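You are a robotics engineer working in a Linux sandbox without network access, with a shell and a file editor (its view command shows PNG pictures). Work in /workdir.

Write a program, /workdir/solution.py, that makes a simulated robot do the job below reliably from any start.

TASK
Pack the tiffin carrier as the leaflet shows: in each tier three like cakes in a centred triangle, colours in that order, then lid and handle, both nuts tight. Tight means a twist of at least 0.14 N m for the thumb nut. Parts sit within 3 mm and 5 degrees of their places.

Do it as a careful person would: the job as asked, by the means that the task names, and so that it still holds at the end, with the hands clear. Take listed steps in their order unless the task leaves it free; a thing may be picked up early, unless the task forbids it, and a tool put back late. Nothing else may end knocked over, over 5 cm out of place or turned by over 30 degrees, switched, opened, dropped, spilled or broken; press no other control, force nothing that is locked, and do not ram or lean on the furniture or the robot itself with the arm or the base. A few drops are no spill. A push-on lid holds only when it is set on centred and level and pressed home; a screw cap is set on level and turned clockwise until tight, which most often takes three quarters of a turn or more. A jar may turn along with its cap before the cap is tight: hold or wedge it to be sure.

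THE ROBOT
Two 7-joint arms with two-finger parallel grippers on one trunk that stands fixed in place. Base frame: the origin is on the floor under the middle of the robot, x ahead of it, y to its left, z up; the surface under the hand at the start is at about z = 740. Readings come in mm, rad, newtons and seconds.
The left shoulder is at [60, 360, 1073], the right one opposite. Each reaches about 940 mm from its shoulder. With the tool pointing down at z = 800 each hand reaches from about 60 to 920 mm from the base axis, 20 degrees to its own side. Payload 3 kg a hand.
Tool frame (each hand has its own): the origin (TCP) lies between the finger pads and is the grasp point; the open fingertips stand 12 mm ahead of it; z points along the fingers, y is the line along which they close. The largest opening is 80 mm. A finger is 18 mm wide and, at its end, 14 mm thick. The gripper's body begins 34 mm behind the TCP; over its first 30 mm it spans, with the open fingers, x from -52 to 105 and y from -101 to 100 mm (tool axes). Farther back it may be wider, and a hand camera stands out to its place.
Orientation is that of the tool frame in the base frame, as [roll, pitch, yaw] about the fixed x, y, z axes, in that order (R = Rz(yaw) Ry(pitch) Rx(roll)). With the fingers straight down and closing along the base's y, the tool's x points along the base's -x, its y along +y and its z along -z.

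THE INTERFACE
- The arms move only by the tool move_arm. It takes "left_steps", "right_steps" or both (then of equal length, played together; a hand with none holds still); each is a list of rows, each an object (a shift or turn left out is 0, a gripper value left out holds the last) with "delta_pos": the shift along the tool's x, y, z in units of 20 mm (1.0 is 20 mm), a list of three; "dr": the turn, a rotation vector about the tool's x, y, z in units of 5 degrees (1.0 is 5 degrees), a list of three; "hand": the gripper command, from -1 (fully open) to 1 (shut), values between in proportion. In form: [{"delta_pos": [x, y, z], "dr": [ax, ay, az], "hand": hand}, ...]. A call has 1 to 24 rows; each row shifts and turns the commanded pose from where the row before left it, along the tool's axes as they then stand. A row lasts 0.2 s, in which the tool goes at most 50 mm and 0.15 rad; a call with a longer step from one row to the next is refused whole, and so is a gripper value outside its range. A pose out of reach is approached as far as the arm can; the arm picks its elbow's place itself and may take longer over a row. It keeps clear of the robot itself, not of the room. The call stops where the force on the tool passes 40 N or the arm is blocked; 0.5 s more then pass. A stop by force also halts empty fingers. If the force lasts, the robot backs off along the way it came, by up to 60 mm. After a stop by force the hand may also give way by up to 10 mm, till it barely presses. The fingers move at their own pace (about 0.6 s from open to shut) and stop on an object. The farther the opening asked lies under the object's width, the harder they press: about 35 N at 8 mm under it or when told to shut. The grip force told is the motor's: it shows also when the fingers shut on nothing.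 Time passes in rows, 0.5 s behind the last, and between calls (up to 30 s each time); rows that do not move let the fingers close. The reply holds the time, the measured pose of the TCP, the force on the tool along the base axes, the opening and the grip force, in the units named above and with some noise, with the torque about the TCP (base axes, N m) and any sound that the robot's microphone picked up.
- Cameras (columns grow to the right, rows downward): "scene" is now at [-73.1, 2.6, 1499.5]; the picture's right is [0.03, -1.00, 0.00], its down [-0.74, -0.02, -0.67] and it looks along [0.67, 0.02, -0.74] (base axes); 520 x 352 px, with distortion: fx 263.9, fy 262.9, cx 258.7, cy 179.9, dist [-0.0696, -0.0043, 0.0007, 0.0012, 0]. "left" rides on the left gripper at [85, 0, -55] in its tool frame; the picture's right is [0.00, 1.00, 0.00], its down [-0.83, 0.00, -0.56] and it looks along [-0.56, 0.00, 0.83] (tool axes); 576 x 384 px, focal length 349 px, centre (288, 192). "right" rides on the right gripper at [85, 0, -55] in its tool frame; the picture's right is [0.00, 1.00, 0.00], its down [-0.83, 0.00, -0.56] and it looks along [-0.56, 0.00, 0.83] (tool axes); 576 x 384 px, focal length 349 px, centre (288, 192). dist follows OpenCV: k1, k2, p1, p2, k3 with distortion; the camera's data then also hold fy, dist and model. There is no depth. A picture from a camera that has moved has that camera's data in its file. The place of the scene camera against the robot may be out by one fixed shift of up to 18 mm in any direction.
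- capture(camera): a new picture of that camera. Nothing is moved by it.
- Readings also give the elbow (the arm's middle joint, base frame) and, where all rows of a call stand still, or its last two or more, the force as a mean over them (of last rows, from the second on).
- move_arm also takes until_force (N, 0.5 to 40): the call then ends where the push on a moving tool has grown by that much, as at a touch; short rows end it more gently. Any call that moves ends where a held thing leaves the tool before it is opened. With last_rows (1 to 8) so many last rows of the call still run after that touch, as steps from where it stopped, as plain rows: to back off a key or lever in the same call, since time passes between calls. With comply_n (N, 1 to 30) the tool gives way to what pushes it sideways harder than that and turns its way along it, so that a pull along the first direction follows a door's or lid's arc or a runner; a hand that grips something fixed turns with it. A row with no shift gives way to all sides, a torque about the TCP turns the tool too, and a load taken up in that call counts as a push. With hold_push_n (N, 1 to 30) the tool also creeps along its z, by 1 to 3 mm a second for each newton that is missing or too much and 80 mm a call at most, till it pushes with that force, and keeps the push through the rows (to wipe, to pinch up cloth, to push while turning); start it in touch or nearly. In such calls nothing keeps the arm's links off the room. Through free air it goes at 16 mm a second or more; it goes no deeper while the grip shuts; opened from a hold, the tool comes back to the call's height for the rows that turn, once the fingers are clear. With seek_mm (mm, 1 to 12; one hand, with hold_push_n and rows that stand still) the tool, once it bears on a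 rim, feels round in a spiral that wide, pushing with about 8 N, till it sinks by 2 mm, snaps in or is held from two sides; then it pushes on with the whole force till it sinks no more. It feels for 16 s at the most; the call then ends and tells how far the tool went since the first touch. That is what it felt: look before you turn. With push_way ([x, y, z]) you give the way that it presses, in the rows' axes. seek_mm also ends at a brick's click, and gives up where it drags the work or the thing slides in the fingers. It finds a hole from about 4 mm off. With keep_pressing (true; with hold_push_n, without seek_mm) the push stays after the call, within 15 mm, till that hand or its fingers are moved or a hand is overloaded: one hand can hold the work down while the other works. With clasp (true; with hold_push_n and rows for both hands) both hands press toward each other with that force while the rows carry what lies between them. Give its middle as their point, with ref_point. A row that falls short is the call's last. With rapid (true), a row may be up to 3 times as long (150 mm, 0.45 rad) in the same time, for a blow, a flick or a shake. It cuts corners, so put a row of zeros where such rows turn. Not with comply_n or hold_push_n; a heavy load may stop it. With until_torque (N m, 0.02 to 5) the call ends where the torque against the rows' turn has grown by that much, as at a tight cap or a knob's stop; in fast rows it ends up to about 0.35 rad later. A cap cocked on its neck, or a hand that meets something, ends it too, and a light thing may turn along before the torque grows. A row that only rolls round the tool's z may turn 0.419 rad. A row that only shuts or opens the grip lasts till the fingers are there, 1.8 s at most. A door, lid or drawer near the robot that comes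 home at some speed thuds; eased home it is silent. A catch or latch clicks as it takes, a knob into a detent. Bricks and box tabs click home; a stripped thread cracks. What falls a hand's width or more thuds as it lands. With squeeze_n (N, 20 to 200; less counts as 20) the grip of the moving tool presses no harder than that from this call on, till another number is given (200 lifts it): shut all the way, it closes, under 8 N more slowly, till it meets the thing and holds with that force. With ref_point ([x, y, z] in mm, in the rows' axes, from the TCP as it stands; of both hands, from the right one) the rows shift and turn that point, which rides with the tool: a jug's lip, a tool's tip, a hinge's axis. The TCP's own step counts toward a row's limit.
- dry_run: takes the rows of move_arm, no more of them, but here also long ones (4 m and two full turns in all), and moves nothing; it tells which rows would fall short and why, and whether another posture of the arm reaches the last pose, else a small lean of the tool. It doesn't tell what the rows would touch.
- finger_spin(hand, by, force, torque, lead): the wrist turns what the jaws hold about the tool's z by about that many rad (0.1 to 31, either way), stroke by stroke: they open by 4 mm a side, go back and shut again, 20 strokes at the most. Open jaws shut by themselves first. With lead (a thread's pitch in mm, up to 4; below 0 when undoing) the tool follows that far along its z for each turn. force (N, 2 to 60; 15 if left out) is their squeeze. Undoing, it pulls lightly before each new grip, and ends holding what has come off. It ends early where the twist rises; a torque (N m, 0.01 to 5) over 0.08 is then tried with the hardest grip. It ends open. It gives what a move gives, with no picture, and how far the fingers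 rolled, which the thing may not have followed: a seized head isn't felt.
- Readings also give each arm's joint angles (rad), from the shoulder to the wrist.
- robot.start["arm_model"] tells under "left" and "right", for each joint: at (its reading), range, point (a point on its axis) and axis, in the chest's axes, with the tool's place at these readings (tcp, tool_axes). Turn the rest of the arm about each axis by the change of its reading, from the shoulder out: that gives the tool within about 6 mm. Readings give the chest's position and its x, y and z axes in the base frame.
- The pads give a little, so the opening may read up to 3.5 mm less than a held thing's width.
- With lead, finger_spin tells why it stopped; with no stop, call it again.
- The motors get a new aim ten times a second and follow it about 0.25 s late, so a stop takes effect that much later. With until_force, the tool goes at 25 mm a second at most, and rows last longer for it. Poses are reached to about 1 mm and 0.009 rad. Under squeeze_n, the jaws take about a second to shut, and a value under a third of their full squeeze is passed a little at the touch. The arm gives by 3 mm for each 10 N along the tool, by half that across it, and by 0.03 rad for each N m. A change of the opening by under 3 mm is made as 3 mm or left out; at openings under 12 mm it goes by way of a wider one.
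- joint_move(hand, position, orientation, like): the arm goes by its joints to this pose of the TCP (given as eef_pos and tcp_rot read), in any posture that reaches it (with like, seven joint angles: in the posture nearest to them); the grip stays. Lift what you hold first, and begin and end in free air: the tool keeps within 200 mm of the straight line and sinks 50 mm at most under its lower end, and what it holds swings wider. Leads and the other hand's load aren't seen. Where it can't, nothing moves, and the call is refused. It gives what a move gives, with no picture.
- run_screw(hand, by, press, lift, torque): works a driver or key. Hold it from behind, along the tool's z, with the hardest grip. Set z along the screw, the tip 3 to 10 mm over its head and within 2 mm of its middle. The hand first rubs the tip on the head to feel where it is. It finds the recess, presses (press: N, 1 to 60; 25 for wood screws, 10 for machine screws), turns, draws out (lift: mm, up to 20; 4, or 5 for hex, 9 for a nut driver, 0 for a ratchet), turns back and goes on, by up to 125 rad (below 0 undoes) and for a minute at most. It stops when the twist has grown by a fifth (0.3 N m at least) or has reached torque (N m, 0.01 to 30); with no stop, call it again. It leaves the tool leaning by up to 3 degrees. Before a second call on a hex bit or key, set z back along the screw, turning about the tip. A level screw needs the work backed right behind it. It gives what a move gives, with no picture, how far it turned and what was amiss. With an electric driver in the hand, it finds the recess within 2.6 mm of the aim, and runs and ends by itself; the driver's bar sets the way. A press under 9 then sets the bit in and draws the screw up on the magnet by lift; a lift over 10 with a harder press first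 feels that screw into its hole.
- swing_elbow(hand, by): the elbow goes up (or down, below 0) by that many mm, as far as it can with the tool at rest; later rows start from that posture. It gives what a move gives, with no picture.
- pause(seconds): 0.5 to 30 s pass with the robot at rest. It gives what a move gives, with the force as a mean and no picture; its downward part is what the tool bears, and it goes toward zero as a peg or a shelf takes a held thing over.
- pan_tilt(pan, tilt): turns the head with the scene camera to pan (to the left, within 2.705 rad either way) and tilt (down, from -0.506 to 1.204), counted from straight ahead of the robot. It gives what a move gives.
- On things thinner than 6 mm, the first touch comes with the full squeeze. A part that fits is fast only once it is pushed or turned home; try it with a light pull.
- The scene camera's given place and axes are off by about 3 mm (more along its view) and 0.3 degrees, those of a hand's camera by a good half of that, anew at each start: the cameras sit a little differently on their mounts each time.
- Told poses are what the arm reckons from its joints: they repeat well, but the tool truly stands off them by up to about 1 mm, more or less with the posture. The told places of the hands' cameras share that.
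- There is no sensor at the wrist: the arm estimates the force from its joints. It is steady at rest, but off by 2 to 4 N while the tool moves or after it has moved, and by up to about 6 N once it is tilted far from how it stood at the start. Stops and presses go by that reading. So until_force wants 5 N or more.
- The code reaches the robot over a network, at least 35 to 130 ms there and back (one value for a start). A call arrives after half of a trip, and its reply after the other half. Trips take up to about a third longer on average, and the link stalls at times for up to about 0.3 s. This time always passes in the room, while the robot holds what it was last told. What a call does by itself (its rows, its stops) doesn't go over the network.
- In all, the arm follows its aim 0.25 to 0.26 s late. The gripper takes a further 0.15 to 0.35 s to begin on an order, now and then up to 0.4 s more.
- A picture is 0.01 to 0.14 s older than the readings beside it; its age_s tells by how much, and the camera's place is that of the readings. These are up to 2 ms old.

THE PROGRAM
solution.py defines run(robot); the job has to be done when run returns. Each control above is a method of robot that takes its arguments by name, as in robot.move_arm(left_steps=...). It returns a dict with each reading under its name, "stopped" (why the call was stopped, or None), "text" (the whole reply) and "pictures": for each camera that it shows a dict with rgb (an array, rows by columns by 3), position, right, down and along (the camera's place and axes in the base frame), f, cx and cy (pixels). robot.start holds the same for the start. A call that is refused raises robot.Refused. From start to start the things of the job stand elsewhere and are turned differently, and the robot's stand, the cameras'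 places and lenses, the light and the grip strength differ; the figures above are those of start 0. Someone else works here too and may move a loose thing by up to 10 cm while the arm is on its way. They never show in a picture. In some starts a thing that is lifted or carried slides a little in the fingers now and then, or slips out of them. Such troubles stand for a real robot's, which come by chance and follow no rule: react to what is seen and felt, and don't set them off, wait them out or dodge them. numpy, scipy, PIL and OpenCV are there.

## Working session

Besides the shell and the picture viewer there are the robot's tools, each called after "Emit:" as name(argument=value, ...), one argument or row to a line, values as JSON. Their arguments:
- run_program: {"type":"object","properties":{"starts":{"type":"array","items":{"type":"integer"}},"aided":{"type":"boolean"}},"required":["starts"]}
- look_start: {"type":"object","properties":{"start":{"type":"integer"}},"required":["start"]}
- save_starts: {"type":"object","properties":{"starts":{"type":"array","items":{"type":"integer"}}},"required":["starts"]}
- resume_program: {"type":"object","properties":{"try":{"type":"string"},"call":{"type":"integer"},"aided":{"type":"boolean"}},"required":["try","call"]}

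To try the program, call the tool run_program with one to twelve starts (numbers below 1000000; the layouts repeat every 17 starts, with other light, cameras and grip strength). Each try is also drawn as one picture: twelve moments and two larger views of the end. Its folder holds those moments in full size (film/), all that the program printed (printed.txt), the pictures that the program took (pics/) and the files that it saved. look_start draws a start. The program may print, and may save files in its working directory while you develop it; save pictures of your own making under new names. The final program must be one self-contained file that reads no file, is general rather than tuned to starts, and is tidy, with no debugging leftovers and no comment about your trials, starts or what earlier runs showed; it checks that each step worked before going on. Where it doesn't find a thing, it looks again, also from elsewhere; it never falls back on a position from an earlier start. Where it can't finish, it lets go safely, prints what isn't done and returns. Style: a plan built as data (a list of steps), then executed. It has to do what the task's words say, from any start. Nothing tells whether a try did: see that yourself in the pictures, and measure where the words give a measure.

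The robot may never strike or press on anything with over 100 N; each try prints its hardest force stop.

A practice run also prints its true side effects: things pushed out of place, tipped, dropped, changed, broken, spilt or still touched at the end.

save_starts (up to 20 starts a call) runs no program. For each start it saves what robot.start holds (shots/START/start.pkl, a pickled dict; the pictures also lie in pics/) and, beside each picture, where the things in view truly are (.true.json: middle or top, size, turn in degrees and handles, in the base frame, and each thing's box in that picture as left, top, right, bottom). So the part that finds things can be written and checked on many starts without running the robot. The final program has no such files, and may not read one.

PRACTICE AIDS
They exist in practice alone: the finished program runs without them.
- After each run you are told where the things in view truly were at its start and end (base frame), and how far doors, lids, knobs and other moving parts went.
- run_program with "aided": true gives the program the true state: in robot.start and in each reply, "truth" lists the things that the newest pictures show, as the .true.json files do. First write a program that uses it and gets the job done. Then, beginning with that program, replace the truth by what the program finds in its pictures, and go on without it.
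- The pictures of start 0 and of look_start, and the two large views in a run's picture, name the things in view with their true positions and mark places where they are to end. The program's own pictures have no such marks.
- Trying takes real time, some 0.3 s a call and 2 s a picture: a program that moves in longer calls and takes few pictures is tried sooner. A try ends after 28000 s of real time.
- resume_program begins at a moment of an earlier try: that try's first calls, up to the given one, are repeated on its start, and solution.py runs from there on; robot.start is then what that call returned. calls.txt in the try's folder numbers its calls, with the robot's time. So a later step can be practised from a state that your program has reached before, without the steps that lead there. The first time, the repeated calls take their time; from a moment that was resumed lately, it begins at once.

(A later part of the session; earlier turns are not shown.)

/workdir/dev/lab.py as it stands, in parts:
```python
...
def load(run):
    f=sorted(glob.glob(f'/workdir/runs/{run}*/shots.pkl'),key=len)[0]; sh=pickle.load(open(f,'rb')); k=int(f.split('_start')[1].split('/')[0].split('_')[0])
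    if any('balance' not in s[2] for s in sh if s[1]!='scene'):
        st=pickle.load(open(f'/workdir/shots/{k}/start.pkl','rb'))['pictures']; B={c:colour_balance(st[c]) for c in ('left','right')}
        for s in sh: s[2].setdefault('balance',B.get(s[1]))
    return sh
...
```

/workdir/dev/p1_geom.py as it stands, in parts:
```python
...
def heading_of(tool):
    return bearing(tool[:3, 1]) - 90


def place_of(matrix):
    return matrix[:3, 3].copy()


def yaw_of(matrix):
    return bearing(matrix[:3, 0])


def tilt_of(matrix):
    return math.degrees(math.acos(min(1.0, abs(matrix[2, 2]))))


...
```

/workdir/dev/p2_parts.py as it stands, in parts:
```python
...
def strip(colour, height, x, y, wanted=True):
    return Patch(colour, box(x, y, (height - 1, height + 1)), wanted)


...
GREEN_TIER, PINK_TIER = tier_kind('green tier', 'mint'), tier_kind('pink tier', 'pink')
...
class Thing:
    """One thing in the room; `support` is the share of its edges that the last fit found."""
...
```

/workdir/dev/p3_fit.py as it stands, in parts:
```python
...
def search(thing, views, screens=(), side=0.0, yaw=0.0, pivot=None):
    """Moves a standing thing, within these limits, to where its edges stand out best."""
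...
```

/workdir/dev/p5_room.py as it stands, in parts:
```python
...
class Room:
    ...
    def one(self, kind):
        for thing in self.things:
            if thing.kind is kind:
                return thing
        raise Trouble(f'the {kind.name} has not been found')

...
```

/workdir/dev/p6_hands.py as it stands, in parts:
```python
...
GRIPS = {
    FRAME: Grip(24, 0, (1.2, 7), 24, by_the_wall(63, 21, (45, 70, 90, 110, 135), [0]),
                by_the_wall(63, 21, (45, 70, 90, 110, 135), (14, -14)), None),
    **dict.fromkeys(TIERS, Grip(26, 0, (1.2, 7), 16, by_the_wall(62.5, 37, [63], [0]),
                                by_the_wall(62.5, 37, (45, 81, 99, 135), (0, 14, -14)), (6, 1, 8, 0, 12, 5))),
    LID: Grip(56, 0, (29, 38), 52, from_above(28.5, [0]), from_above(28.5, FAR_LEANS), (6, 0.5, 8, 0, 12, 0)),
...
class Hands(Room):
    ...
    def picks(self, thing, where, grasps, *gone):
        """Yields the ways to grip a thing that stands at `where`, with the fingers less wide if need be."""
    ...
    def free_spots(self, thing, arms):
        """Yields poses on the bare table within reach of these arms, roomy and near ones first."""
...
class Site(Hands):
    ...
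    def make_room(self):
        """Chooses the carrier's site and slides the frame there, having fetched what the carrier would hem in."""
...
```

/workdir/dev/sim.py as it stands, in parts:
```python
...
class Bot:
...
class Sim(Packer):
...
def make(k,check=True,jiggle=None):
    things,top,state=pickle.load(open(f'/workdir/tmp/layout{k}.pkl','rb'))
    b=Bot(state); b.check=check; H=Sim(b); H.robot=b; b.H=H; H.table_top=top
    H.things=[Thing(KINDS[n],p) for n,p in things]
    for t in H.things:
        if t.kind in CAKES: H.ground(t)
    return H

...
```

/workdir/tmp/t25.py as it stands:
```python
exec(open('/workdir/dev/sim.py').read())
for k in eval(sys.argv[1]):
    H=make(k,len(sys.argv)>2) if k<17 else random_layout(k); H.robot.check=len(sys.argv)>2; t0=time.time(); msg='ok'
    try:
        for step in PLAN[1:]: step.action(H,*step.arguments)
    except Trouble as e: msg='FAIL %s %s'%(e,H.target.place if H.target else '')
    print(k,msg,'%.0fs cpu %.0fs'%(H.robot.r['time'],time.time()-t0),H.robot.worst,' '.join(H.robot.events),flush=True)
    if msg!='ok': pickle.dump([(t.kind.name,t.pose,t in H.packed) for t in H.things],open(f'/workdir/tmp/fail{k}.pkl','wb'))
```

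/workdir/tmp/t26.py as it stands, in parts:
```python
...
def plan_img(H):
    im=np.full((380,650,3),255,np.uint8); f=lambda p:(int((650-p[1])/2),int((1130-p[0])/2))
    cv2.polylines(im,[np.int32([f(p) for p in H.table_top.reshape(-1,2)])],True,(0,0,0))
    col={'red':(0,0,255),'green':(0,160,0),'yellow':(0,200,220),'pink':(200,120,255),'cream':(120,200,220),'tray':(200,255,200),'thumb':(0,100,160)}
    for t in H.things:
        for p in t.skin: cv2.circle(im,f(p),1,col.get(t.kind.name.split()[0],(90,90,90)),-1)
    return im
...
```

```bash
cd /workdir; cat dev/sim.py; cat tmp/sim2.sh
```

```text
exec(open('/workdir/dev/lab.py').read())
import time
class Bot:
    class Refused(Exception): pass
    def __init__(s,state):
        s.start={'chest position':[0,0,1073],'pictures':{c:{'rgb':np.zeros((8,8,3),np.uint8)} for c in ('left','right')},**state}
        s.r=dict(s.start); s.r['time']=0; s.H=None; s.worst=(99,''); s.events=[]
        for c,y in (('left',520),('right',-520)): s.set(c,tool_pose((450,y,1110))); s.r[c+'_finger_gap']=80; s.r[c+'_grip_force']=0
        s.start=dict(s.r)
    def set(s,c,p): s.r[c+'_eef_pos']=place_of(p); s.r[c+'_tcp_rot']=Rotation.from_matrix(p[:3,:3]).as_euler('xyz')
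    def pause(s,seconds): s.r['time']+=seconds+.5; return dict(s.r,stopped=None)
    def move_arm(s,**a):
        c='left' if 'left_steps' in a else 'right'; arm=s.H.arms[c=='right']; p=arm.pose; rows=a[c+'_steps']; assert len(rows)<=24
        cloud=s.H.cloud(arm.load,s.H.target) if s.check else None
        for r in rows:
            if 'hand' in r:
                g=40-40*r['hand']; t=s.H.target
                if t and norm(t.place-arm.place)<80 and g<sum(GRIPS[t.kind].held)/2+.1: s.r[c+'_finger_gap']=sum(GRIPS[t.kind].held)/2; s.r[c+'_grip_force']=2
                else: s.r[c+'_finger_gap']=g; s.r[c+'_grip_force']=0
                s.r['time']+=.5
            if 'dr' in r:
                d=np.array(r['delta_pos'])*20; w=np.radians(np.array(r['dr'])*5); assert norm(d)<50 and norm(w)<.15,(d,w)
                p=p@nudged(np.eye(4),np.r_[d,w])
                if arm.ease(p)<-4: s.set(c,p); return dict(s.r,stopped='out of reach %.0f at %s turn %.0f'%(arm.ease(p),place_of(p),arm.wrist_turn(p)))
                if s.check:
                    k=s.H.clearance(arm,p,s.r[c+'_finger_gap'],cloud,10)
                    if k<s.worst[0]: s.worst=(round(k,1),s.H.doing,place_of(p))
            s.r['time']+=.3 if 'until_force' in a else .2
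        s.r['time']+=.6; s.set(c,p); return dict(s.r,stopped=None)
Arm.look=lambda self:None
Arm.press=lambda self,target,force,stride=3:(self.move(target if target[2,3]>self.place[2]-15.5 and False else target,stride),False)[1]
class Sim(Packer):
    target=None; doing=''
    def locate(s,arm,thing):
        s.target=None; s.look_at(arm,thing.place+10*UP,190+1.2*thing.kind.radius,30*arm.sign,-26); s.target=thing; s.doing=thing.kind.name
    def hover(s,way,thing,view): s.travel(way.arm,raised(way.tool,50)); way.arm.set_gap(way.gap); return True
    def fit_carrier(s,views,fresh=()):
        for t in fresh: t.support,t.seen=1,100
    def sight_load(s,arm): return None,0
    def thread(s,arm,over_seat): arm.move(over_seat(176 if arm.load.kind is NUT else 170 if arm.load.kind is HANDLE else 140),8)
    def sight_nut(s,arm,nut,tool):
        s.target=nut; s.doing='spin'
        for turn in (STROKE,0): s.travel(arm,raised(tool@pose(yaw=turn),45))
        return 1
    def screw_down(s,arm,nut,grasp,turns): arm.set_gap(36); arm.move(grasp()@pose(yaw=STROKE)); arm.move(grasp())
    def lower(s,arm,goal): arm.move(goal@inverse(arm.hold),8)
    def calibrate(s,arm):
        for aside,lean in ((80,-12),(0,15),(0,-25),(-90,-12),(-175,-12)): s.look_at(arm,s.one(FRAME).place+60*UP,270,aside*arm.sign,lean)
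        arm.mount=arm.mount+1e-6
    def find_moved(s,view,*i): return []
    def slide_frame(s,d,lanes):
        p=s.one(FRAME).pose.copy(); super().slide_frame(d,lanes); effort(p,d.aim)>1 and s.robot.events.append('SLIDE%s%+d'%(place_of(d.aim)[:2].astype(int),round(wrap(yaw_of(d.aim)-yaw_of(p)))))
    def set_aside(s,thing,*a,**k):
        p=thing.place; super().set_aside(thing,*a,**k); s.robot.events.append('%s%s>%s'%(thing.kind.name.replace(' ','_'),p[:2].astype(int),thing.place[:2].astype(int)))
def make(k,check=True,jiggle=None):
    things,top,state=pickle.load(open(f'/workdir/tmp/layout{k}.pkl','rb'))
    b=Bot(state); b.check=check; H=Sim(b); H.robot=b; b.H=H; H.table_top=top
    H.things=[Thing(KINDS[n],p) for n,p in things]
    for t in H.things:
        if t.kind in CAKES: H.ground(t)
    return H

def random_layout(seed):
    """Parts drawn from the known layouts, relative to the table, with noise."""
    g=np.random.default_rng(seed); L=[pickle.load(open(f'/workdir/tmp/layout{k}.pkl','rb')) for k in range(17)]
    def origin(l): t=l[1].reshape(-1,2); return vec(t[:,0].min(),(t[:,1].min()+t[:,1].max())/2,0)
    k=int(g.integers(17)); H=make(k,False); o=origin(L[k]); H.things=[t for t in H.things if t.kind in (TRAY,LEAFLET)]
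    for kind,count in STOCK.items():
        for n in range(count if kind.edges else 0):
            for attempt in range(500):
                l=L[g.integers(17)]; c=[p for nm,p in l[0] if nm==kind.name or kind in CAKES and 'cake' in nm]; p=c[g.integers(len(c))]
                q=place_of(p)-origin(l)+o+vec(*g.normal(0,15+attempt/5,2),0); q[2]=TABLE
                t=Thing(kind,pose(q,yaw_of(p)+g.normal(0,8))); reach=min(level_distance(q,a.shoulder) for a in H.arms)
                if reach>(882 if kind in (*CAKES,NUT) else 820 if kind in TIERS else 770) or H.inside_table(q)<(0 if kind in CAKES else kind.radius*.6): continue
                foot=cKDTree(t.skin[:,:2])
                if all(foot.query(u.skin[:,:2])[0].min()>(22 if u.kind is not TRAY else 6) for u in H.things if not (u.kind is TRAY and kind in CAKES)): break
            else: raise Exception('no place')
            H.ground(t); H.things.append(t)
    return H
export OMP_NUM_THREADS=1 OPENBLAS_NUM_THREADS=1; (python3 tmp/t25.py "list($1)[::2]" $2 > tmp/a.txt 2>&1 &  python3 tmp/t25.py "list($1)[1::2]" $2 > tmp/b.txt 2>&1; wait); cat tmp/a.txt tmp/b.txt | sed "s/np.float64//g; s/  */ /g; s/\[ /[/g; s/(99, '')//" | cut -c1-330
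```

```bash
cd /workdir; cat tmp/t25.py; cat > tmp/t65.py <<'E'
exec(open('/workdir/tmp/t26.py').read().split("if __name__")[0])
sh=load('052_start20')
b=Bot(sh[17][2]['state']); b.check=False; H=Sim(b); H.robot=b; b.H=H; H.table_top=make(3).table_top
H.things=[Thing(KINDS[n],p) for n,p,pk,h in sh[17][2]['things']]
cv2.imwrite('tmp/s.png',cv2.resize(plan_img(H),None,fx=1.5,fy=1.5))
t=H.one(PINK_TIER)
print([(p.arm.side,round(p.cost),p.gap,place_of(p.tool),round(heading_of(p.tool)),round(tilt_of(p.tool))) for p in H.picks(t,t.pose,GRIPS[t.kind].grasps)])
try: H.make_room()
except Trouble as e: print(e)
print(b.events, H.site.place,yaw_of(H.site.pose))
for arms in ([H.arms[0]],[H.arms[1]],H.arms): print([ (place_of(s)[:2].tolist(),round(yaw_of(s))) for s in H.free_spots(t,arms)])
E
python3 tmp/t65.py
```

```text
exec(open('/workdir/dev/sim.py').read())
for k in eval(sys.argv[1]):
    H=make(k,len(sys.argv)>2) if k<17 else random_layout(k); H.robot.check=len(sys.argv)>2; t0=time.time(); msg='ok'
    try:
        for step in PLAN[1:]: step.action(H,*step.arguments)
    except Trouble as e: msg='FAIL %s %s'%(e,H.target.place if H.target else '')
    print(k,msg,'%.0fs cpu %.0fs'%(H.robot.r['time'],time.time()-t0),H.robot.worst,' '.join(H.robot.events),flush=True)
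    if msg!='ok': pickle.dump([(t.kind.name,t.pose,t in H.packed) for t in H.things],open(f'/workdir/tmp/fail{k}.pkl','wb'))
[('right', 5, 26, array([ 814.06, -207.41,  776.35]), -34, 0), ('right', 4, 26, array([ 799.84, -193.98,  776.37]), -52, 0), ('right', 7, 26, array([ 799.85, -193.98,  777.77]), -52, 14), ('right', 15, 26, array([ 799.85, -193.98,  777.77]), -52, 14), ('right', 10, 26, array([ 851.13, -218.29,  777.7 ]), -178, 14), ('right', 12, 26, array([ 831.73, -215.78,  776.32]), -16, 0), ('right', 6, 26, array([ 831.73, -215.78,  777.72]), -16, 14), ('right', 14, 26, array([ 831.73, -215.78,  776.32]), -196, 0), ('right', 7, 26, array([ 831.73, -215.78,  777.72]), -196, 14), ('right', 5, 26, array([ 851.13, -218.29,  777.7 ]), 2, 14), ('right', 2, 26, array([ 799.84, -193.98,  776.37]), -232, 0), ('right', 14, 26, array([ 799.85, -193.98,  777.77]), -232, 14), ('right', 6, 26, array([ 799.85, -193.98,  777.77]), -232, 14)]
['pink_tier[ 849 -155]>[ 659 -440]', 'SLIDE[ 820 -108]+0', 'green_cake[871  20]>[579 160]', 'SLIDE[720  91]-45'] [720.3   91.08 737.77] 92.27087273601869
[([640.0, 620.0], 83), ([620.0, 620.0], -7), ([620.0, 620.0], 38), ([620.0, 620.0], 128)]
[([660.0, -440.0], -7), ([640.0, -440.0], 38), ([600.0, -440.0], -7), ([820.0, -120.0], 128), ([800.0, -120.0], 83), ([820.0, -120.0], 38), ([780.0, -160.0], 128), ([840.0, -440.0], 38), ([840.0, -440.0], -7), ([840.0, -440.0], 83), ([780.0, -160.0], 83), ([820.0, -140.0], -7), ([780.0, -160.0], 38), ([780.0, -120.0], 128), ([780.0, -120.0], 38), ([820.0, -160.0], 38), ([820.0, -160.0], 128), ([800.0, -100.0], -7), ([800.0, -80.0], 38), ([800.0, -80.0], 83), ([800.0, -80.0], 128), ([800.0, -60.0], -7)]
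[]
```

View /workdir/tmp/s.png

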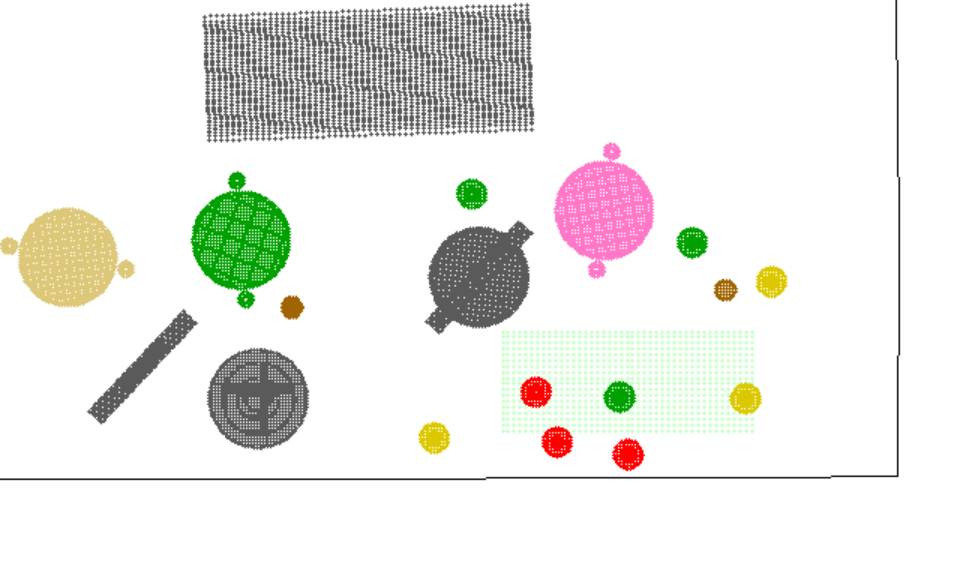

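```bash
cd /workdir; for s in 46 26; do cat runs/052_start$s/printed.txt; grep -B4 TROUBLE runs/052_start$s/notes.txt | cut -c1-190; for t in $(grep TROUBLE runs/052_start$s/notes.txt | grep cake | awk '{print $2}'); do echo "--- $t"; grep -B7 -A3 "\] $t " runs/052_start$s/log.txt | sed 's/<[a-z]* joints allow.*//' | cut -c1-260; done; done
```

```text
three red cakes: the red cake is not in the hand
three red cakes: the red cake is not in the hand
three green cakes: the green cake is not in the hand
The carrier is packed.
[54] 464s r under gap 52.1 grip 0.1 Fz 2.5 red cake [ 640.66 -501.2   740.21] yaw 0.0 in hand [ 8.46  0.98 69.37] tilt 0.0 sup 1.00/216
        red cake [ 640.14 -500.53  741.58] yaw -0.0 in hand [ 8.41  1.81 67.99] tilt 0.0 sup 1.00/72
[54] 473s r taken gap 33.4 grip 6.6 Fz 1.2 red cake [ 640.07 -500.86  740.  ] yaw -0.0 in hand [ 1.43 -0.06 18.97] tilt 0.0 sup 1.00/216
        29.11
TROUBLE 474.0 the red cake is not in the hand
--
[72] 546s r under gap 52.1 grip 0.0 Fz 1.2 red cake [ 642.32 -501.76  739.85] yaw 0.0 in hand [ 8.74 -0.87 70.01] tilt 0.0 sup 1.00/144
        red cake [ 641.86 -501.26  740.84] yaw -0.0 in hand [ 8.87 -0.25 68.99] tilt 0.0 sup 1.00/72
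[72] 556s r taken gap 33.4 grip 6.0 Fz 1.4 red cake [ 641.91 -501.43  740.  ] yaw -0.0 in hand [ 2.65  0.04 20.43] tilt 0.0 sup 1.00/144
        30.14
TROUBLE 557.7 the red cake is not in the hand
--
[110] 794s r under gap 52.1 grip 0.1 Fz 1.3 green cake [ 530.44 -293.86  740.16] yaw 0.0 in hand [-0.44 -0.34 72.04] tilt 0.0 sup 1.00/226
        green cake [ 530.77 -293.87  740.86] yaw 0.0 in hand [-0.76 -0.3  71.34] tilt 0.0 sup 0.96/112
[110] 805s r taken gap 33.4 grip 1.9 Fz 1.4 green cake [ 530.27 -293.79  740.  ] yaw 0.0 in hand [ 0.24 -0.   22.2 ] tilt 0.0 sup 1.00/226
        25.23
TROUBLE 806.6 the green cake is not in the hand
--- 474.0
[53] 462.1 r move_arm n16   -> [ 640.7 -501.9  810.1] h 30.1 t 7.1 F [-0.9 -0.5  2.5] M [ 0.11 -0.08  0.03] gap 80.0 grip 0.0  
[53] 463.5 r move_arm n2 [52.0]  -> [ 640.8 -501.8  810.1] h 30.1 t 7.1 F [-0.9 -0.4  2.5] M [ 0.11 -0.08  0.03] gap 52.1 grip 0.1  
[54] 465.1 r move_arm n4   -> [ 639.8 -501.1  787.9] h 30.1 t 7.0 F [-2.9  0.3  1.2] M [-0.03 -0.18  0.02] gap 52.1 grip 0.2  
[54] 467.9 r move_arm n11  {'until_force': 8} -> [ 639.3 -501.4  759. ] h 30.1 t 7.0 F [-3.7  1.4  0.7] M [-0.04 -0.18  0.18] gap 52.1 grip 0.1  
[54] 469.3 r move_arm n2 [41.1]  -> [ 639.3 -501.4  759.1] h 29.6 t 7.0 F [-4.1  1.2  1. ] M [ 0.01 -0.22  0.14] gap 41.0 grip 0.1  
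[54] 471.5 r move_arm n8 [39.1, 38.1, 37.1, 36.1, 35.1, 34.1, 33.1, 33.1]  -> [ 639.3 -501.4  759. ] h 29.6 t 7.0 F [-4.1  1.3  1.1] M [ 0.   -0.22  0.15] gap 28.1 grip 10.4 stopped in row 8 (right hand): the held thing left the tool; the commanded pose is now
[54] 472.6 r pause n0  {'seconds': 0.5} -> [ 639.3 -501.3  759. ] h 29.6 t 7.0 F [-4.   1.1  1.2] M [ 0.   -0.23  0.14] gap 33.4 grip 6.6 
[54] 474.0 r move_arm n4   -> [ 639.3 -501.4  784.1] h 29.6 t 7.0 F [-2.2  0.7  0.4] M [-0.08 -0.16  0.02] gap 33.1 grip 0.1  
[56] 475.7 r move_arm n2 [42.1]  -> [ 639.3 -501.4  784.1] h 29.6 t 7.0 F [-2.2  0.8  0.5] M [-0.09 -0.16  0.01] gap 42.2 grip 0.1  
[56] 476.7 r move_arm n2   -> [ 639.2 -501.6  824.9] h 29.6 t 7.0 F [-1.8  0.4 -1.5] M [-0.07 -0.17  0.05] gap 42.2 grip 0.0  
[56] 479.3 r move_arm n10   -> [ 449.9 -520.1 1109.6] h -0.0 t 0.2 F [-0.8  1.7  0.7] M [-0.25 -0.13 -0.01] gap 42.2 grip 0.1  
--- 557.7
[71] 546.0 r move_arm n2 [52.0]  -> [ 641.8 -500.9  810.4] h 19.9 t 7.3 F [-2.3  1.6  1.2] M [-0.3  -0.25  0.04] gap 52.1 grip 0.0  
[72] 547.6 r move_arm n4   -> [ 640.9 -502.7  787.4] h 19.9 t 6.8 F [-2.9  1.   1.5] M [-0.17 -0.1  -0.03] gap 52.1 grip 0.1  
[72] 548.6 r move_arm n2   -> [ 640.9 -501.7  787.1] h 19.8 t 6.8 F [-2.5  0.6  1.1] M [-0.12 -0.15 -0.04] gap 52.1 grip 0.1  
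[72] 551.4 r move_arm n11  {'until_force': 8} -> [ 641.9 -501.5  760.6] h 20.2 t 7.1 F [-3.   1.6  1.3] M [-0.25 -0.2   0.18] gap 52.1 grip 0.1  
[72] 552.6 r move_arm n2 [41.1]  -> [ 641.9 -501.4  760.5] h 20.2 t 7.1 F [-2.9  1.6  1.3] M [-0.25 -0.2   0.18] gap 41.0 grip 0.1  
[72] 554.6 r move_arm n8 [39.1, 38.1, 37.1, 36.1, 35.1, 34.1, 33.1, 33.1]  -> [ 642.  -501.4  760.6] h 20.2 t 7.1 F [-2.9  1.5  1.3] M [-0.24 -0.21  0.19] gap 27.7 grip 10.1 stopped in row 8 (right hand): the held thing left the tool; the commanded pose is now
[72] 555.8 r pause n0  {'seconds': 0.5} -> [ 642.  -501.4  760.6] h 20.2 t 7.1 F [-3.   1.5  1.4] M [-0.25 -0.19  0.19] gap 33.4 grip 6.0 
[72] 557.7 r move_arm n4   -> [ 642.  -501.4  785.8] h 20.2 t 7.2 F [-0.3  1.3  1.8] M [-0.22  0.04  0.06] gap 33.4 grip 0.0  
[74] 559.1 r move_arm n2 [42.4]  -> [ 642.  -501.4  785.7] h 20.2 t 7.2 F [-0.3  1.3  1.7] M [-0.22  0.04  0.06] gap 42.6 grip 0.0  
[74] 560.1 r move_arm n2   -> [ 642.3 -501.1  824.4] h 20.2 t 7.2 F [-1.5  0.4 -0.8] M [-0.07 -0.13  0.17] gap 42.6 grip 0.0  
[74] 562.8 r move_arm n10   -> [ 450.7 -520.5 1109.8] h -0.1 t 0.2 F [-0.2 -0.5  0.1] M [-0.01  0.19 -0.07] gap 42.6 grip 0.1  
--- 806.6
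[110] 795.5 r move_arm n4   -> [ 530.6 -293.5  789.8] h -10.1 t 0.1 F [-1.7  0.8  2.4] M [-0.19  0.    0.16] gap 52.1 grip 0.1  
[110] 798.4 r move_arm n11  {'until_force': 8} -> [ 530.3 -293.8  762. ] h -10.1 t 0.3 F [-1.6  1.2  1.4] M [-0.06 -0.12  0.15] gap 52.1 grip 0.1  
[110] 799.8 r move_arm n2 [41.1]  -> [ 530.3 -293.8  762. ] h -10.1 t 0.3 F [-1.5  1.3  1.2] M [-0.08 -0.11  0.16] gap 41.0 grip 0.0  
[110] 801.9 r move_arm n8 [39.1, 38.1, 37.1, 36.1, 35.1, 34.1, 33.1, 33.1]  -> [ 530.4 -293.8  762.1] h -10.1 t 0.3 F [-1.5  1.3  1.3] M [-0.07 -0.12  0.16] gap 28.3 grip 11.7 stopped in row 8 (right hand): the held thing left the tool; the commanded pose is n
[110] 803.0 r pause n0  {'seconds': 0.5} -> [ 530.4 -293.8  762.1] h -10.1 t 0.3 F [-1.6  1.3  1.2] M [-0.07 -0.11  0.16] gap 33.1 grip 0.2 
[110] 804.1 r pause n0  {'seconds': 0.5} -> [ 530.4 -293.8  762.2] h -10.1 t 0.3 F [-1.6  1.3  1.3] M [-0.07 -0.12  0.16] gap 33.6 grip 0.4 
[110] 805.2 r pause n0  {'seconds': 0.5} -> [ 530.4 -293.8  762.2] h -10.1 t 0.3 F [-1.5  1.3  1.4] M [-0.07 -0.11  0.16] gap 33.4 grip 1.9 
[110] 806.6 r move_arm n4   -> [ 530.2 -294.2  786.9] h -10.1 t 0.4 F [0.1 2.4 0.5] M [-0.18 -0.06 -0.06] gap 33.2 grip 0.0  
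[112] 808.3 r move_arm n2 [42.2]  -> [ 530.3 -294.2  786.8] h -10.1 t 0.3 F [0.  2.3 0.5] M [-0.17 -0.07 -0.06] gap 42.2 grip 0.1  
[112] 809.3 r move_arm n2   -> [ 530.1 -293.9  824.3] h -10.1 t 0.4 F [-2.5  0.   1.8] M [ 0.02 -0.14 -0.02] gap 42.2 grip 0.1  
[112] 812.1 r move_arm n11   -> [ 450.1 -520.7 1110.2] h 0.1 t 0.1 F [-0.7  1.8 -0.4] M [-0.24  0.1   0.13] gap 42.2 grip 0.1  
stand the frame within reach: the left arm stopped short: stopped in row 4 (left hand): the held thing left the tool; the commanded pose is now the measured one
three green cakes: the green cake is not in the hand
The carrier is packed.
[19] 192s l under gap 43.7 grip 0.1 Fz -0.7 thumb nut [873.87 102.38 739.9 ] yaw 0.0 in hand [-46.07  -0.39  49.63] tilt 0.0 sup 1.00/228
        thumb nut [877.88 102.45 740.34] yaw -0.0 in hand [-43.33   1.55  51.87] tilt 0.0 sup 1.00/76
[19] 198s l taken gap 25.4 grip 32.0 Fz -1.2 thumb nut [877.88 102.45 740.  ] yaw -0.0 in hand [-10.19   0.05  15.5 ] tilt 0.0 sup 1.00/228
        69.23
TROUBLE 199.7 the left arm stopped short: stopped in row 4 (left hand): the held thing left the tool; the commanded pose is now the measured one
--
[113] 920s l under gap 52.1 grip 0.0 Fz -0.9 green cake [495.16  80.88 739.99] yaw 0.0 in hand [ 9.37  0.23 72.2 ] tilt 0.0 sup 0.97/336
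        green cake [495.69  80.82 740.5 ] yaw -0.0 in hand [ 8.78  0.26 71.76] tilt 0.0 sup 0.97/113
[113] 929s l taken gap 33.5 grip 1.3 Fz 0.6 green cake [495.1   80.94 740.  ] yaw -0.0 in hand [ 1.97 -0.27 23.23] tilt 0.0 sup 0.97/336
        36.41
TROUBLE 930.5 the green cake is not in the hand
--- 930.5
[112] 918.1 l move_arm n2   -> [495.4  80.6 812.8] h -10.1 t 7.1 F [ 1.   1.8 -0.8] M [-0.07 -0.18  0.01] gap 79.9 grip 0.1  
[112] 919.5 l move_arm n2 [52.0]  -> [495.5  80.7 812.8] h -10.1 t 7.1 F [ 1.   1.8 -0.9] M [-0.07 -0.18  0.01] gap 52.1 grip 0.0  
[113] 921.1 l move_arm n4   -> [493.6  81.6 790.2] h -10.1 t 7.1 F [1.  0.6 1.2] M [-0.06 -0.01  0.09] gap 52.1 grip 0.1  
[113] 924.0 l move_arm n11  {'until_force': 8} -> [494.3  81.2 763.3] h -9.6 t 7.1 F [1.4 1.4 1.2] M [-0.1  -0.05  0.15] gap 52.1 grip 0.1  
[113] 925.4 l move_arm n2 [41.1]  -> [494.3  81.2 763.3] h -9.6 t 6.9 F [0.2 2.  0.5] M [-0.16 -0.1   0.07] gap 41.0 grip 0.1  
[113] 927.5 l move_arm n8 [39.1, 38.1, 37.1, 36.1, 35.1, 34.1, 33.1, 33.1]  -> [494.3  81.2 763.3] h -9.6 t 6.9 F [0.2 1.9 0.5] M [-0.15 -0.08  0.06] gap 28.1 grip 14.5 stopped in row 8 (left hand): the held thing left the tool; the commanded pose is now the m
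[113] 928.6 l pause n0  {'seconds': 0.5} -> [494.3  81.2 763.3] h -9.6 t 6.9 F [0.3 2.  0.6] M [-0.16 -0.1   0.06] gap 33.5 grip 1.3 
[113] 930.5 l move_arm n4   -> [494.6  81.9 788.4] h -9.6 t 7.0 F [ 1.9  0.  -0.1] M [ 0.1   0.05 -0.01] gap 33.2 grip 0.1  
[115] 932.2 l move_arm n2 [42.2]  -> [494.5  81.9 788.4] h -9.6 t 7.0 F [1.9 0.  0. ] M [ 0.09  0.02 -0.01] gap 42.1 grip 0.0  
[115] 933.2 l move_arm n2   -> [494.   81.5 823.8] h -9.6 t 7.0 F [1.1 1.2 0. ] M [-0.02 -0.13 -0.09] gap 42.1 grip 0.0  
[115] 936.8 l move_arm n15   -> [ 450.9  520.  1110.6] h 0.1 t 0.2 F [ 1.2 -0.7 -0.8] M [ 0.17  0.   -0.03] gap 42.1 grip 0.0  
```

```bash
cd /workdir; for r in runs/05[12]_*; do echo == $r; grep -A4 "39.1, 38.1\|38.5, 37.5" $r/log.txt | python3 -c "
import sys,re
for blk in sys.stdin.read().split('--\n'):
    out=[]
    for l in blk.strip().split('\n'):
        m=re.search(r'\] (\S+) (.) (\w+) n(\d+).* gap (\S+) grip (\S+) (.*)',l)
        if m: out.append('%s%s %s/%s%s'%(m[3][0],m[4],m[5],m[6],'!' if 'held thing' in m[7] else ''))
    print(blk[:14].strip(),' '.join(out))
"; done
```

```text
== runs/051_start12
 
== runs/051_start3
[16] 151.0 l m m8 33.4/2.1 p0 33.4/2.4 m4 33.4/2.9 m3 33.4/1.6 m12 33.4/2.5
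== runs/052_start20
 
== runs/052_start21
[10] 76.1 l mo m8 32.0/3.2! p0 32.0/3.6 m4 32.0/3.7 m3 32.0/3.4 m17 32.0/3.3
[36] 307.1 l m m8 33.5/1.4 p0 33.5/1.8 m4 33.5/1.9 m8 33.5/2.3 m18 33.5/1.8
[42] 355.3 r m m8 32.8/1.8! p0 32.8/1.4 m4 32.8/1.8 m7 32.8/2.2 m16 32.8/1.4
[49] 406.3 r m m8 33.5/1.6! p0 33.7/2.2 m4 33.7/2.5 m3 33.7/1.8 m7 33.7/2.3
[51] 437.9 r m m8 33.1/2.5! p0 33.1/1.9 m4 33.1/2.7 m8 33.1/2.5 m23 33.1/2.3
[65] 545.9 r m m8 32.9/2.1! p0 32.9/2.2 m4 32.9/1.8 m7 32.9/2.0 m16 32.9/2.1
[71] 591.0 r m m8 27.2/12.5! p0 33.8/0.6 p0 32.9/0.2 p0 32.9/0.8 m2 41.0/0.0 m8 31.9/1.9 p0 31.9/2.2 m4 31.9/2.0 m5 31.9/1.7 m13 31.9/1.3
[78] 660.5 l m m8 33.1/2.4! p0 33.1/3.0 m4 33.1/2.7 m3 33.1/3.8 m8 33.1/2.6
[80] 692.0 l m m8 33.1/2.6! p0 33.1/2.7 m4 33.1/2.5 m3 33.1/2.4 m11 33.1/2.3
[94] 793.3 r m m8 33.7/1.9 p0 33.7/2.8 m4 33.7/1.8 m7 33.7/2.4 m21 33.7/1.7
[100] 843.7 r m8 32.4/3.6! p0 32.4/3.6 m4 32.4/2.9 m8 32.4/2.9 m13 32.4/3.0
[107] 889.0 r m8 32.8/2.5! p0 32.9/1.9 m4 32.9/2.0 m3 32.9/1.5 m8 32.9/1.8
[109] 924.1 r m8 32.6/2.3! p0 32.6/1.9 m4 32.6/2.1 m3 32.6/2.4 m20 32.6/2.0
== runs/052_start26
[72] 570.0 r m m8 33.2/3.1! p0 33.2/2.4 m4 33.2/3.5 m5 33.2/3.4 m17 33.2/3.2
[79] 632.6 r m m8 28.1/15.6! p0 33.5/1.7 m4 33.5/1.6 m3 33.5/1.3 m23 33.5/1.4
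[85] 687.6 l m m8 33.8/2.2 p0 33.8/2.7 m4 34.0/2.2 m3 33.8/2.8 m11 33.8/2.8
[99] 808.3 l m m8 33.2/1.8 p0 33.2/2.0 m4 33.2/2.3 m8 33.2/2.5 m11 33.2/1.5
[107] 869.2 r m8 33.5/2.4 p0 33.5/2.3 m4 33.5/2.4 m3 33.5/2.7 m24 33.5/2.5
[113] 927.5 l m8 28.1/14.5! p0 33.5/1.3 m4 33.2/0.1 m2 42.1/0.0 m2 42.1/0.0
[131] 1009.8 l m8 32.4/2.1! p0 32.4/2.6 m4 32.4/2.6 m6 32.4/2.6 m13 32.4/2.2
[145] 1124.9 r m8 33.2/2.7 p0 33.2/2.8 m4 33.2/2.4 m5 33.2/2.6 m16 33.2/2.7
[151] 1172.8 r m8 32.9/2.5! p0 33.2/3.4 m4 33.2/2.3 m3 33.2/2.7 m20 33.2/3.8
[157] 1219.6 r m8 32.9/3.9! p0 32.9/2.9 m4 32.9/3.5 m3 32.9/3.8 m14 32.9/3.4
== runs/052_start46
[35] 275.2 r m m8 33.2/2.6! p0 33.2/1.6 m4 33.1/2.2 m3 33.2/1.8 m13 33.1/2.3
[43] 344.9 l m m8 33.1/2.1! p0 33.1/2.5 m4 33.1/2.7 m8 33.1/2.0 m22 33.1/2.4
[45] 380.8 l m m8 33.2/2.5 p0 33.2/2.2 m4 33.2/2.1! m3 33.2/1.8 m5 33.2/2.0
[52] 437.2 r m m8 33.6/3.7 p0 33.6/3.0 m4 33.6/3.0 m3 33.6/3.3 m10 33.6/3.4
[54] 471.5 r m m8 28.1/10.4! p0 33.4/6.6 m4 33.1/0.1 m2 42.2/0.1 m2 42.2/0.0
[72] 554.6 r m m8 27.7/10.1! p0 33.4/6.0 m4 33.4/0.0 m2 42.6/0.0 m2 42.6/0.0
[90] 637.6 r m m8 33.1/1.4! p0 33.1/1.3 m4 33.1/1.7 m3 33.1/1.8 m24 33.1/1.2
[104] 754.9 r m8 33.2/2.0 p0 33.2/1.9 m4 33.2/2.0! m3 33.2/1.6 m3 33.2/2.3
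[110] 801.9 r m8 28.3/11.7! p0 33.1/0.2 p0 33.6/0.4 p0 33.4/1.9 m4 33.2/0.0
[128] 890.8 r m8 33.2/2.1! p0 33.2/2.6 m4 33.2/2.5 m3 33.2/2.3 m23 33.2/2.3
[134] 940.6 r m8 33.2/1.7 p0 33.2/1.0 m4 33.2/1.3! m3 33.2/1.8 m3 33.2/1.6
[148] 1061.9 r m8 33.2/1.7 p0 33.2/2.2 m4 33.2/1.7! m3 33.2/2.2 m8 33.2/1.7
[154] 1107.4 r m8 33.1/1.4! p0 31.9/2.1 m4 33.4/0.9 m3 33.4/0.5 m20 33.4/0.8
[160] 1156.1 r m8 33.2/2.1 p0 33.2/2.1 m4 33.2/2.0 m3 33.2/2.2 m20 33.2/2.1
```

```bash
cd /workdir; ls -lt dev | head -30; ls -t runs | head -30 | tr '\n' ' '; for r in 045 046 047 048 049 050; do for d in runs/${r}_*; do echo "== $d"; head -c 1500 $d/printed.txt; done; done 2>/dev/null | cut -c1-220 | head -120
```

```text
total 204
-rw-r--r-- 1 agent agent  5371 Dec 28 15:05 sim.py
-rw-r--r-- 1 agent agent 22154 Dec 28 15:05 p6_hands.py
-rw-r--r-- 1 agent agent 10892 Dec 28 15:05 p5_room.py
-rw-r--r-- 1 agent agent 14587 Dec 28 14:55 p7_pack.py
-rw-r--r-- 1 agent agent    84 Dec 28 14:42 short.py
-rw-r--r-- 1 agent agent  8727 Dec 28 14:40 p4_arm.py
-rw-r--r-- 1 agent agent 11744 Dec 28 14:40 p2_parts.py
-rw-r--r-- 1 agent agent  4967 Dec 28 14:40 p1_geom.py
-rw-r--r-- 1 agent agent   456 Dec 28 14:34 p0_head.py
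-rw-r--r-- 1 agent agent  2029 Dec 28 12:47 p8_plan.py
-rw-r--r-- 1 agent agent 14641 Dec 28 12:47 p3_fit.py
-rw-r--r-- 1 agent agent    68 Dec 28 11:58 full.py
-rw-r--r-- 1 agent agent  1145 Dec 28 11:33 e7.py
-rw-r--r-- 1 agent agent  6236 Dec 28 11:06 e6.py
-rw-r--r-- 1 agent agent  1977 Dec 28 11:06 e6_body.py
-rw-r--r-- 1 agent agent  7102 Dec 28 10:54 e5.py
-rw-r--r-- 1 agent agent  2843 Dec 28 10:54 e5_body.py
-rw-r--r-- 1 agent agent  4259 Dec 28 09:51 state3.py
-rw-r--r-- 1 agent agent   551 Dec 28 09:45 e4.py
-rw-r--r-- 1 agent agent  2885 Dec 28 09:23 rec.py
-rw-r--r-- 1 agent agent  1790 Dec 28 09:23 e3.py
-rw-r--r-- 1 agent agent  5135 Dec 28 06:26 lab.py
-rw-r--r-- 1 agent agent  1920 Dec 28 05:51 e2.py
-rw-r--r-- 1 agent agent   657 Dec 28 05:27 e1.py
-rwxr-xr-x 1 agent agent   110 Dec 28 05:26 build.sh
-rw-r--r-- 1 agent agent  3322 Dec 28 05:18 base1.py
-rw-r--r-- 1 agent agent  1491 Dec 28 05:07 show.py
-rw-r--r-- 1 agent agent  2228 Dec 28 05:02 base0.py
052_start21 052_start46 052_start26 052_start20 051_start3 051_start12 050_start41 049_start41 048_start41 047_start41 046_start41 045_start41 045_start46 045_start21 045_start20 044_start19 044_start29 044_start22 044_start24 043_start3 042_start3 041_start3 040_start3 039_start3 038_start3 037_start3 036_start3 035_start3 034_start3 033_start3 == runs/045_start20
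stand the frame within reach: there is no way to fetch the green tier
stand the frame within reach: there is no way to fetch the lid
stand the frame within reach: there is no way to fetch the lid
stand the frame within reach: there is no way to fetch the lid
stand the frame within reach: there is no way to fetch the lid
Not done: stand the frame within reach, green tier onto the rods, three red cakes, pink tier onto the rods, three green cakes, cream tier onto the rods, three yellow cakes, lid, handle, first thumb nut, second thumb nut
== runs/045_start21
stand the frame within reach: the left arm stopped short: stopped in row 2 (left hand): the arm was blocked (forearm on something outside); the commanded pose is now the measured one
stand the frame within reach: the left arm stopped short: stopped in row 3 (left hand): the arm was blocked (forearm on something outside); the commanded pose is now the measured one
stand the frame within reach: the left arm stopped short: the left forearm leant on something, up to 14 N
three green cakes: no arm can pack the green cake
three green cakes: no arm can pack the green cake
three green cakes: no arm can pack the green cake
three green cakes: no arm can pack the green cake
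three green cakes: no arm can pack the green cake
Not done: three green cakes, cream tier onto the rods, three yellow cakes, lid, handle, first thumb nut, second thumb nut
== runs/045_start41
three yellow cakes: the yellow cake is not in the hand
The carrier is packed.
== runs/045_start46
three yellow cakes: the yellow cake is not in the hand
three yellow cakes: not found: yellow cake
three yellow cakes: not found: yellow cake
three yellow cakes: not found: yellow cake
three yellow cakes: not found: yellow cake
Not done: three yellow cakes, lid, handle, first thumb nut, second thumb nut
== runs/046_start41
['every row is in reach', 'pictures', 'stopped', 'text']
Traceback (most recent call last):
  File "solution.py", line 15, in run
    r = fast(); out.append(s(r))
                           ~^^^
  File "solution.py", line 3, in s
    def s(r): return '%.2f:%.1f/%.1f%s' % (r['time'] - t0, r['right_finger_gap'], r['right_grip_force'], '!' if r.get('stopped') else '')
                                           ~^^^^^^^^
KeyError: 'time'
== runs/047_start41
35.2 0.00:35.1/0.5 1.10:27.4/12.6! 2.80:28.3/15.8
35.2 0.00:35.6/0.0 1.30:32.8/1.0 3.10:32.8/1.0
35.2 0.00:34.9/0.1 1.20:32.2/1.1 2.90:32.2/1.5
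None 0.00:44.2/0.0 1.40:31.4/1.6 3.10:31.4/2.1
None 0.00:44.4/0.1 1.10:32.8/1.0 3.00:32.8/1.2
None 0.00:43.8/0.1 1.80:31.4/1.8 3.70:31.4/2.6
38 0.00:38.4/0.0 1.20:32.8/1.5! 3.00:32.8/1.2
38 0.00:37.7/0.1 1.10:33.0/0.7 2.90:33.0/1.4
38 0.00:38.1/0.0 1.40:31.6/2.8 3.10:31.4/1.8
== runs/048_start41
44 44.0 0.0
24 25.8 9.7
44 43.7 0.0
== runs/049_start41
(52, 34) 28.1/11.5!,34.2/0.4  32.5/1.4,32.5/1.9  32.5/2.4,32.5/1.5  33.9/0.7,33.9/0.7  34.2/1.2,34.2/1.2  32.3/1.8,32.5/2.1  32.5/1.5,32.5/2.0
(52, 33) 32.9/1.3!,33.0/1.1  32.3/2.0!,32.2/1.6  32.3/1.7!,32.3/2.0  32.3/2.2!,32.3/2.1  32.3/2.0!,32.3/1.5  32.3/1.9,32.3/2.0  32.3/1.7!,32.3/2.2
(41, 34) 32.5/2.0,32.5/2.1  32.5/1.7,32.5/1.5  32.5/2.0,32.5/2.0  32.6/1.7,32.5/1.8  32.6/2.3,32.5/1.4  32.6/2.4,32.5/2.4  33.9/0.8,33.9/1.6
(41, 33) 33.3/1.4,33.3/1.2  32.3/1.6!,32.3/1.9  32.3/1.9!,32.3/1.9  32.3/1.5!,32.3/1.6  33.2/0.3,27.4/12.3  31.5/2.3,31.5/2.0  32.9/0.8!,32.9/0.8
(41, 38, 34) 34.2/0.7,34.2/1.0  34.2/0.5,34.2/0.2  34.2/0.1,34.2/0.2  34.2/0.0,34.2/0.2  34.2/0.1,34.2/0.1  34.2/0.1,34.2/0.1  34.2/0.1,34.2/0.0
(41, 37, 33.5) 33.6/1.2,33.6/0.9  33.2/0.0,33.5/1.2  33.2/0.0,33.6/1.3  33.5/0.1,33.7/0.9  33.3/0.1,33.6/0.6  27.9/11.4,33.6/1.0  33.5/0.0,33.7/0.8
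(41, 36.2, 33) 33.2/1.0,33.2/0.5  31.6/1.9,31.6/1.6  32.9/0.9,33.0/1.2  31.6/3.2,31.5/2.1  32.8/0.9,32.8/1.0  33.2/0.8,33.2/0.8  31.6/1.7,31.6/2.3
(41, 35.2, 32.8) 33.0/1.2,33.0/0.8  32.3/1.7!,32.3/0.8  32.8/1.4!,32.8/0.5  32.2/1.4!,32.2/1.6  32.6/1.0!,32.6/1.6  32.9/1.6,32.9/1.0  32.3/1.4!,32.3/1.3
== runs/050_start41
moving 1.9:33.5/1.8,33.5/1.8  1.3:32.8/2.4!,32.8/1.6  1.5:33.5/2.0!,33.5/1.9  1.2:32.9/2.4!,32.9/2.6  1.7:33.5/1.1!,33.5/1.6  1.4:32.9/2.5!,32.9/2.3  1.6:33.5/1.5!,33.5/1.8  1.4:32.8/2.1!,32.8/2.3
ramp 2.5:33.0/1.9!,33.0/1.9  2.0:33.5/1.4,33.5/1.5  1.9:33.3/1.1,33.3/1.1  2.2:33.0/1.9!,33.0/2.5  2.2:33.0/1.7!,33.0/2.2  2.1:33.0/1.7!,33.0/1.8  1.8:33.2/1.9!,33.2/1.7  2.0:33.0/2.2!,33.0/1.9
ramp moving 2.1:33.0/1.4!,33.0/1.9  2.0:32.8/2.2!,32.8/2.6  2.2:33.0/2.1!,33.0/1.7  2.1:33.0/2.5!,33.0/2.2  2.6:33.0/1.9!,33.0/2.3  2.0:32.3/2.7!,32.3/2.2  2.2:32.8/2.7!,32.8/2.2  2.0:33.0/2.1!,33.0/2.9
squeeze 1.4:32.3/2.8!,32.3/2.8  1.3:27.9/12.8!,33.7/1.3  1.3:34.6/0.1,34.6/0.1  1.3:31.9/2.1,31.8/2.4  1.3:34.9/0.1,34.9/0.1  1.1:34.9/0.0,34.9/0.1  1.1:34.9/0.0,34.9/0.1  1.1:34.9/0.0,34.9/0.1
squeeze52 1.6:33.3/1.5,33.3/1.2  1.6:34.4/0.0,34.4/0.1  1.8:34.4/0.0,34.4/0.2  1.7:34.4/0.0,34.4/0.1  1.6:34.4/0.1,34.4/0.0  1.6:34.6/0.1,34.6/0.1  2.0:31.8/1.9,31.8/1.9  1.8:33.0/0.9,33.0/0.7
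air 1.2:33.0/0.1,33.0/0.0  1.2:33.0/0.1,33.0/0.0  1.2:33.0/0.2,33.0/0.0  1.2:33.0/0.1,33.0/0.1  1.1:33.0/0.1,33.0/0.0  1.3:33.0/0.1,33.0/0.1  1.3:33.0/0.0,33.0/0.0  1.1:33.0/0.0,33.0/0.1
air small 1.4:33.0/0.0,33.0/0.0  1.0:33.0/0.0,33.0/0.1  1.0:33.0/0.0,33.0/0.1  1.0:33.0/0.0,33.0/0.0  0.9:33.0/0.1,33.0/0.0  1.4:33.0/0.0,33.0/0.0  1.4:33.0/0.0,33.0/0.0  0.9:33.0/0.0,33.0/0.1
air 38 1.1:34.2/0.1,34.2/0.0  1.2:34.2/0.0,34.2/0.1  1.4:34.2/0.1,34.2/0.1  1.4:34.2/0.1,34.2/0.1  1.4:34.2/0.1,34.2/0.0  1.5:34.2/0.0,34.2
```

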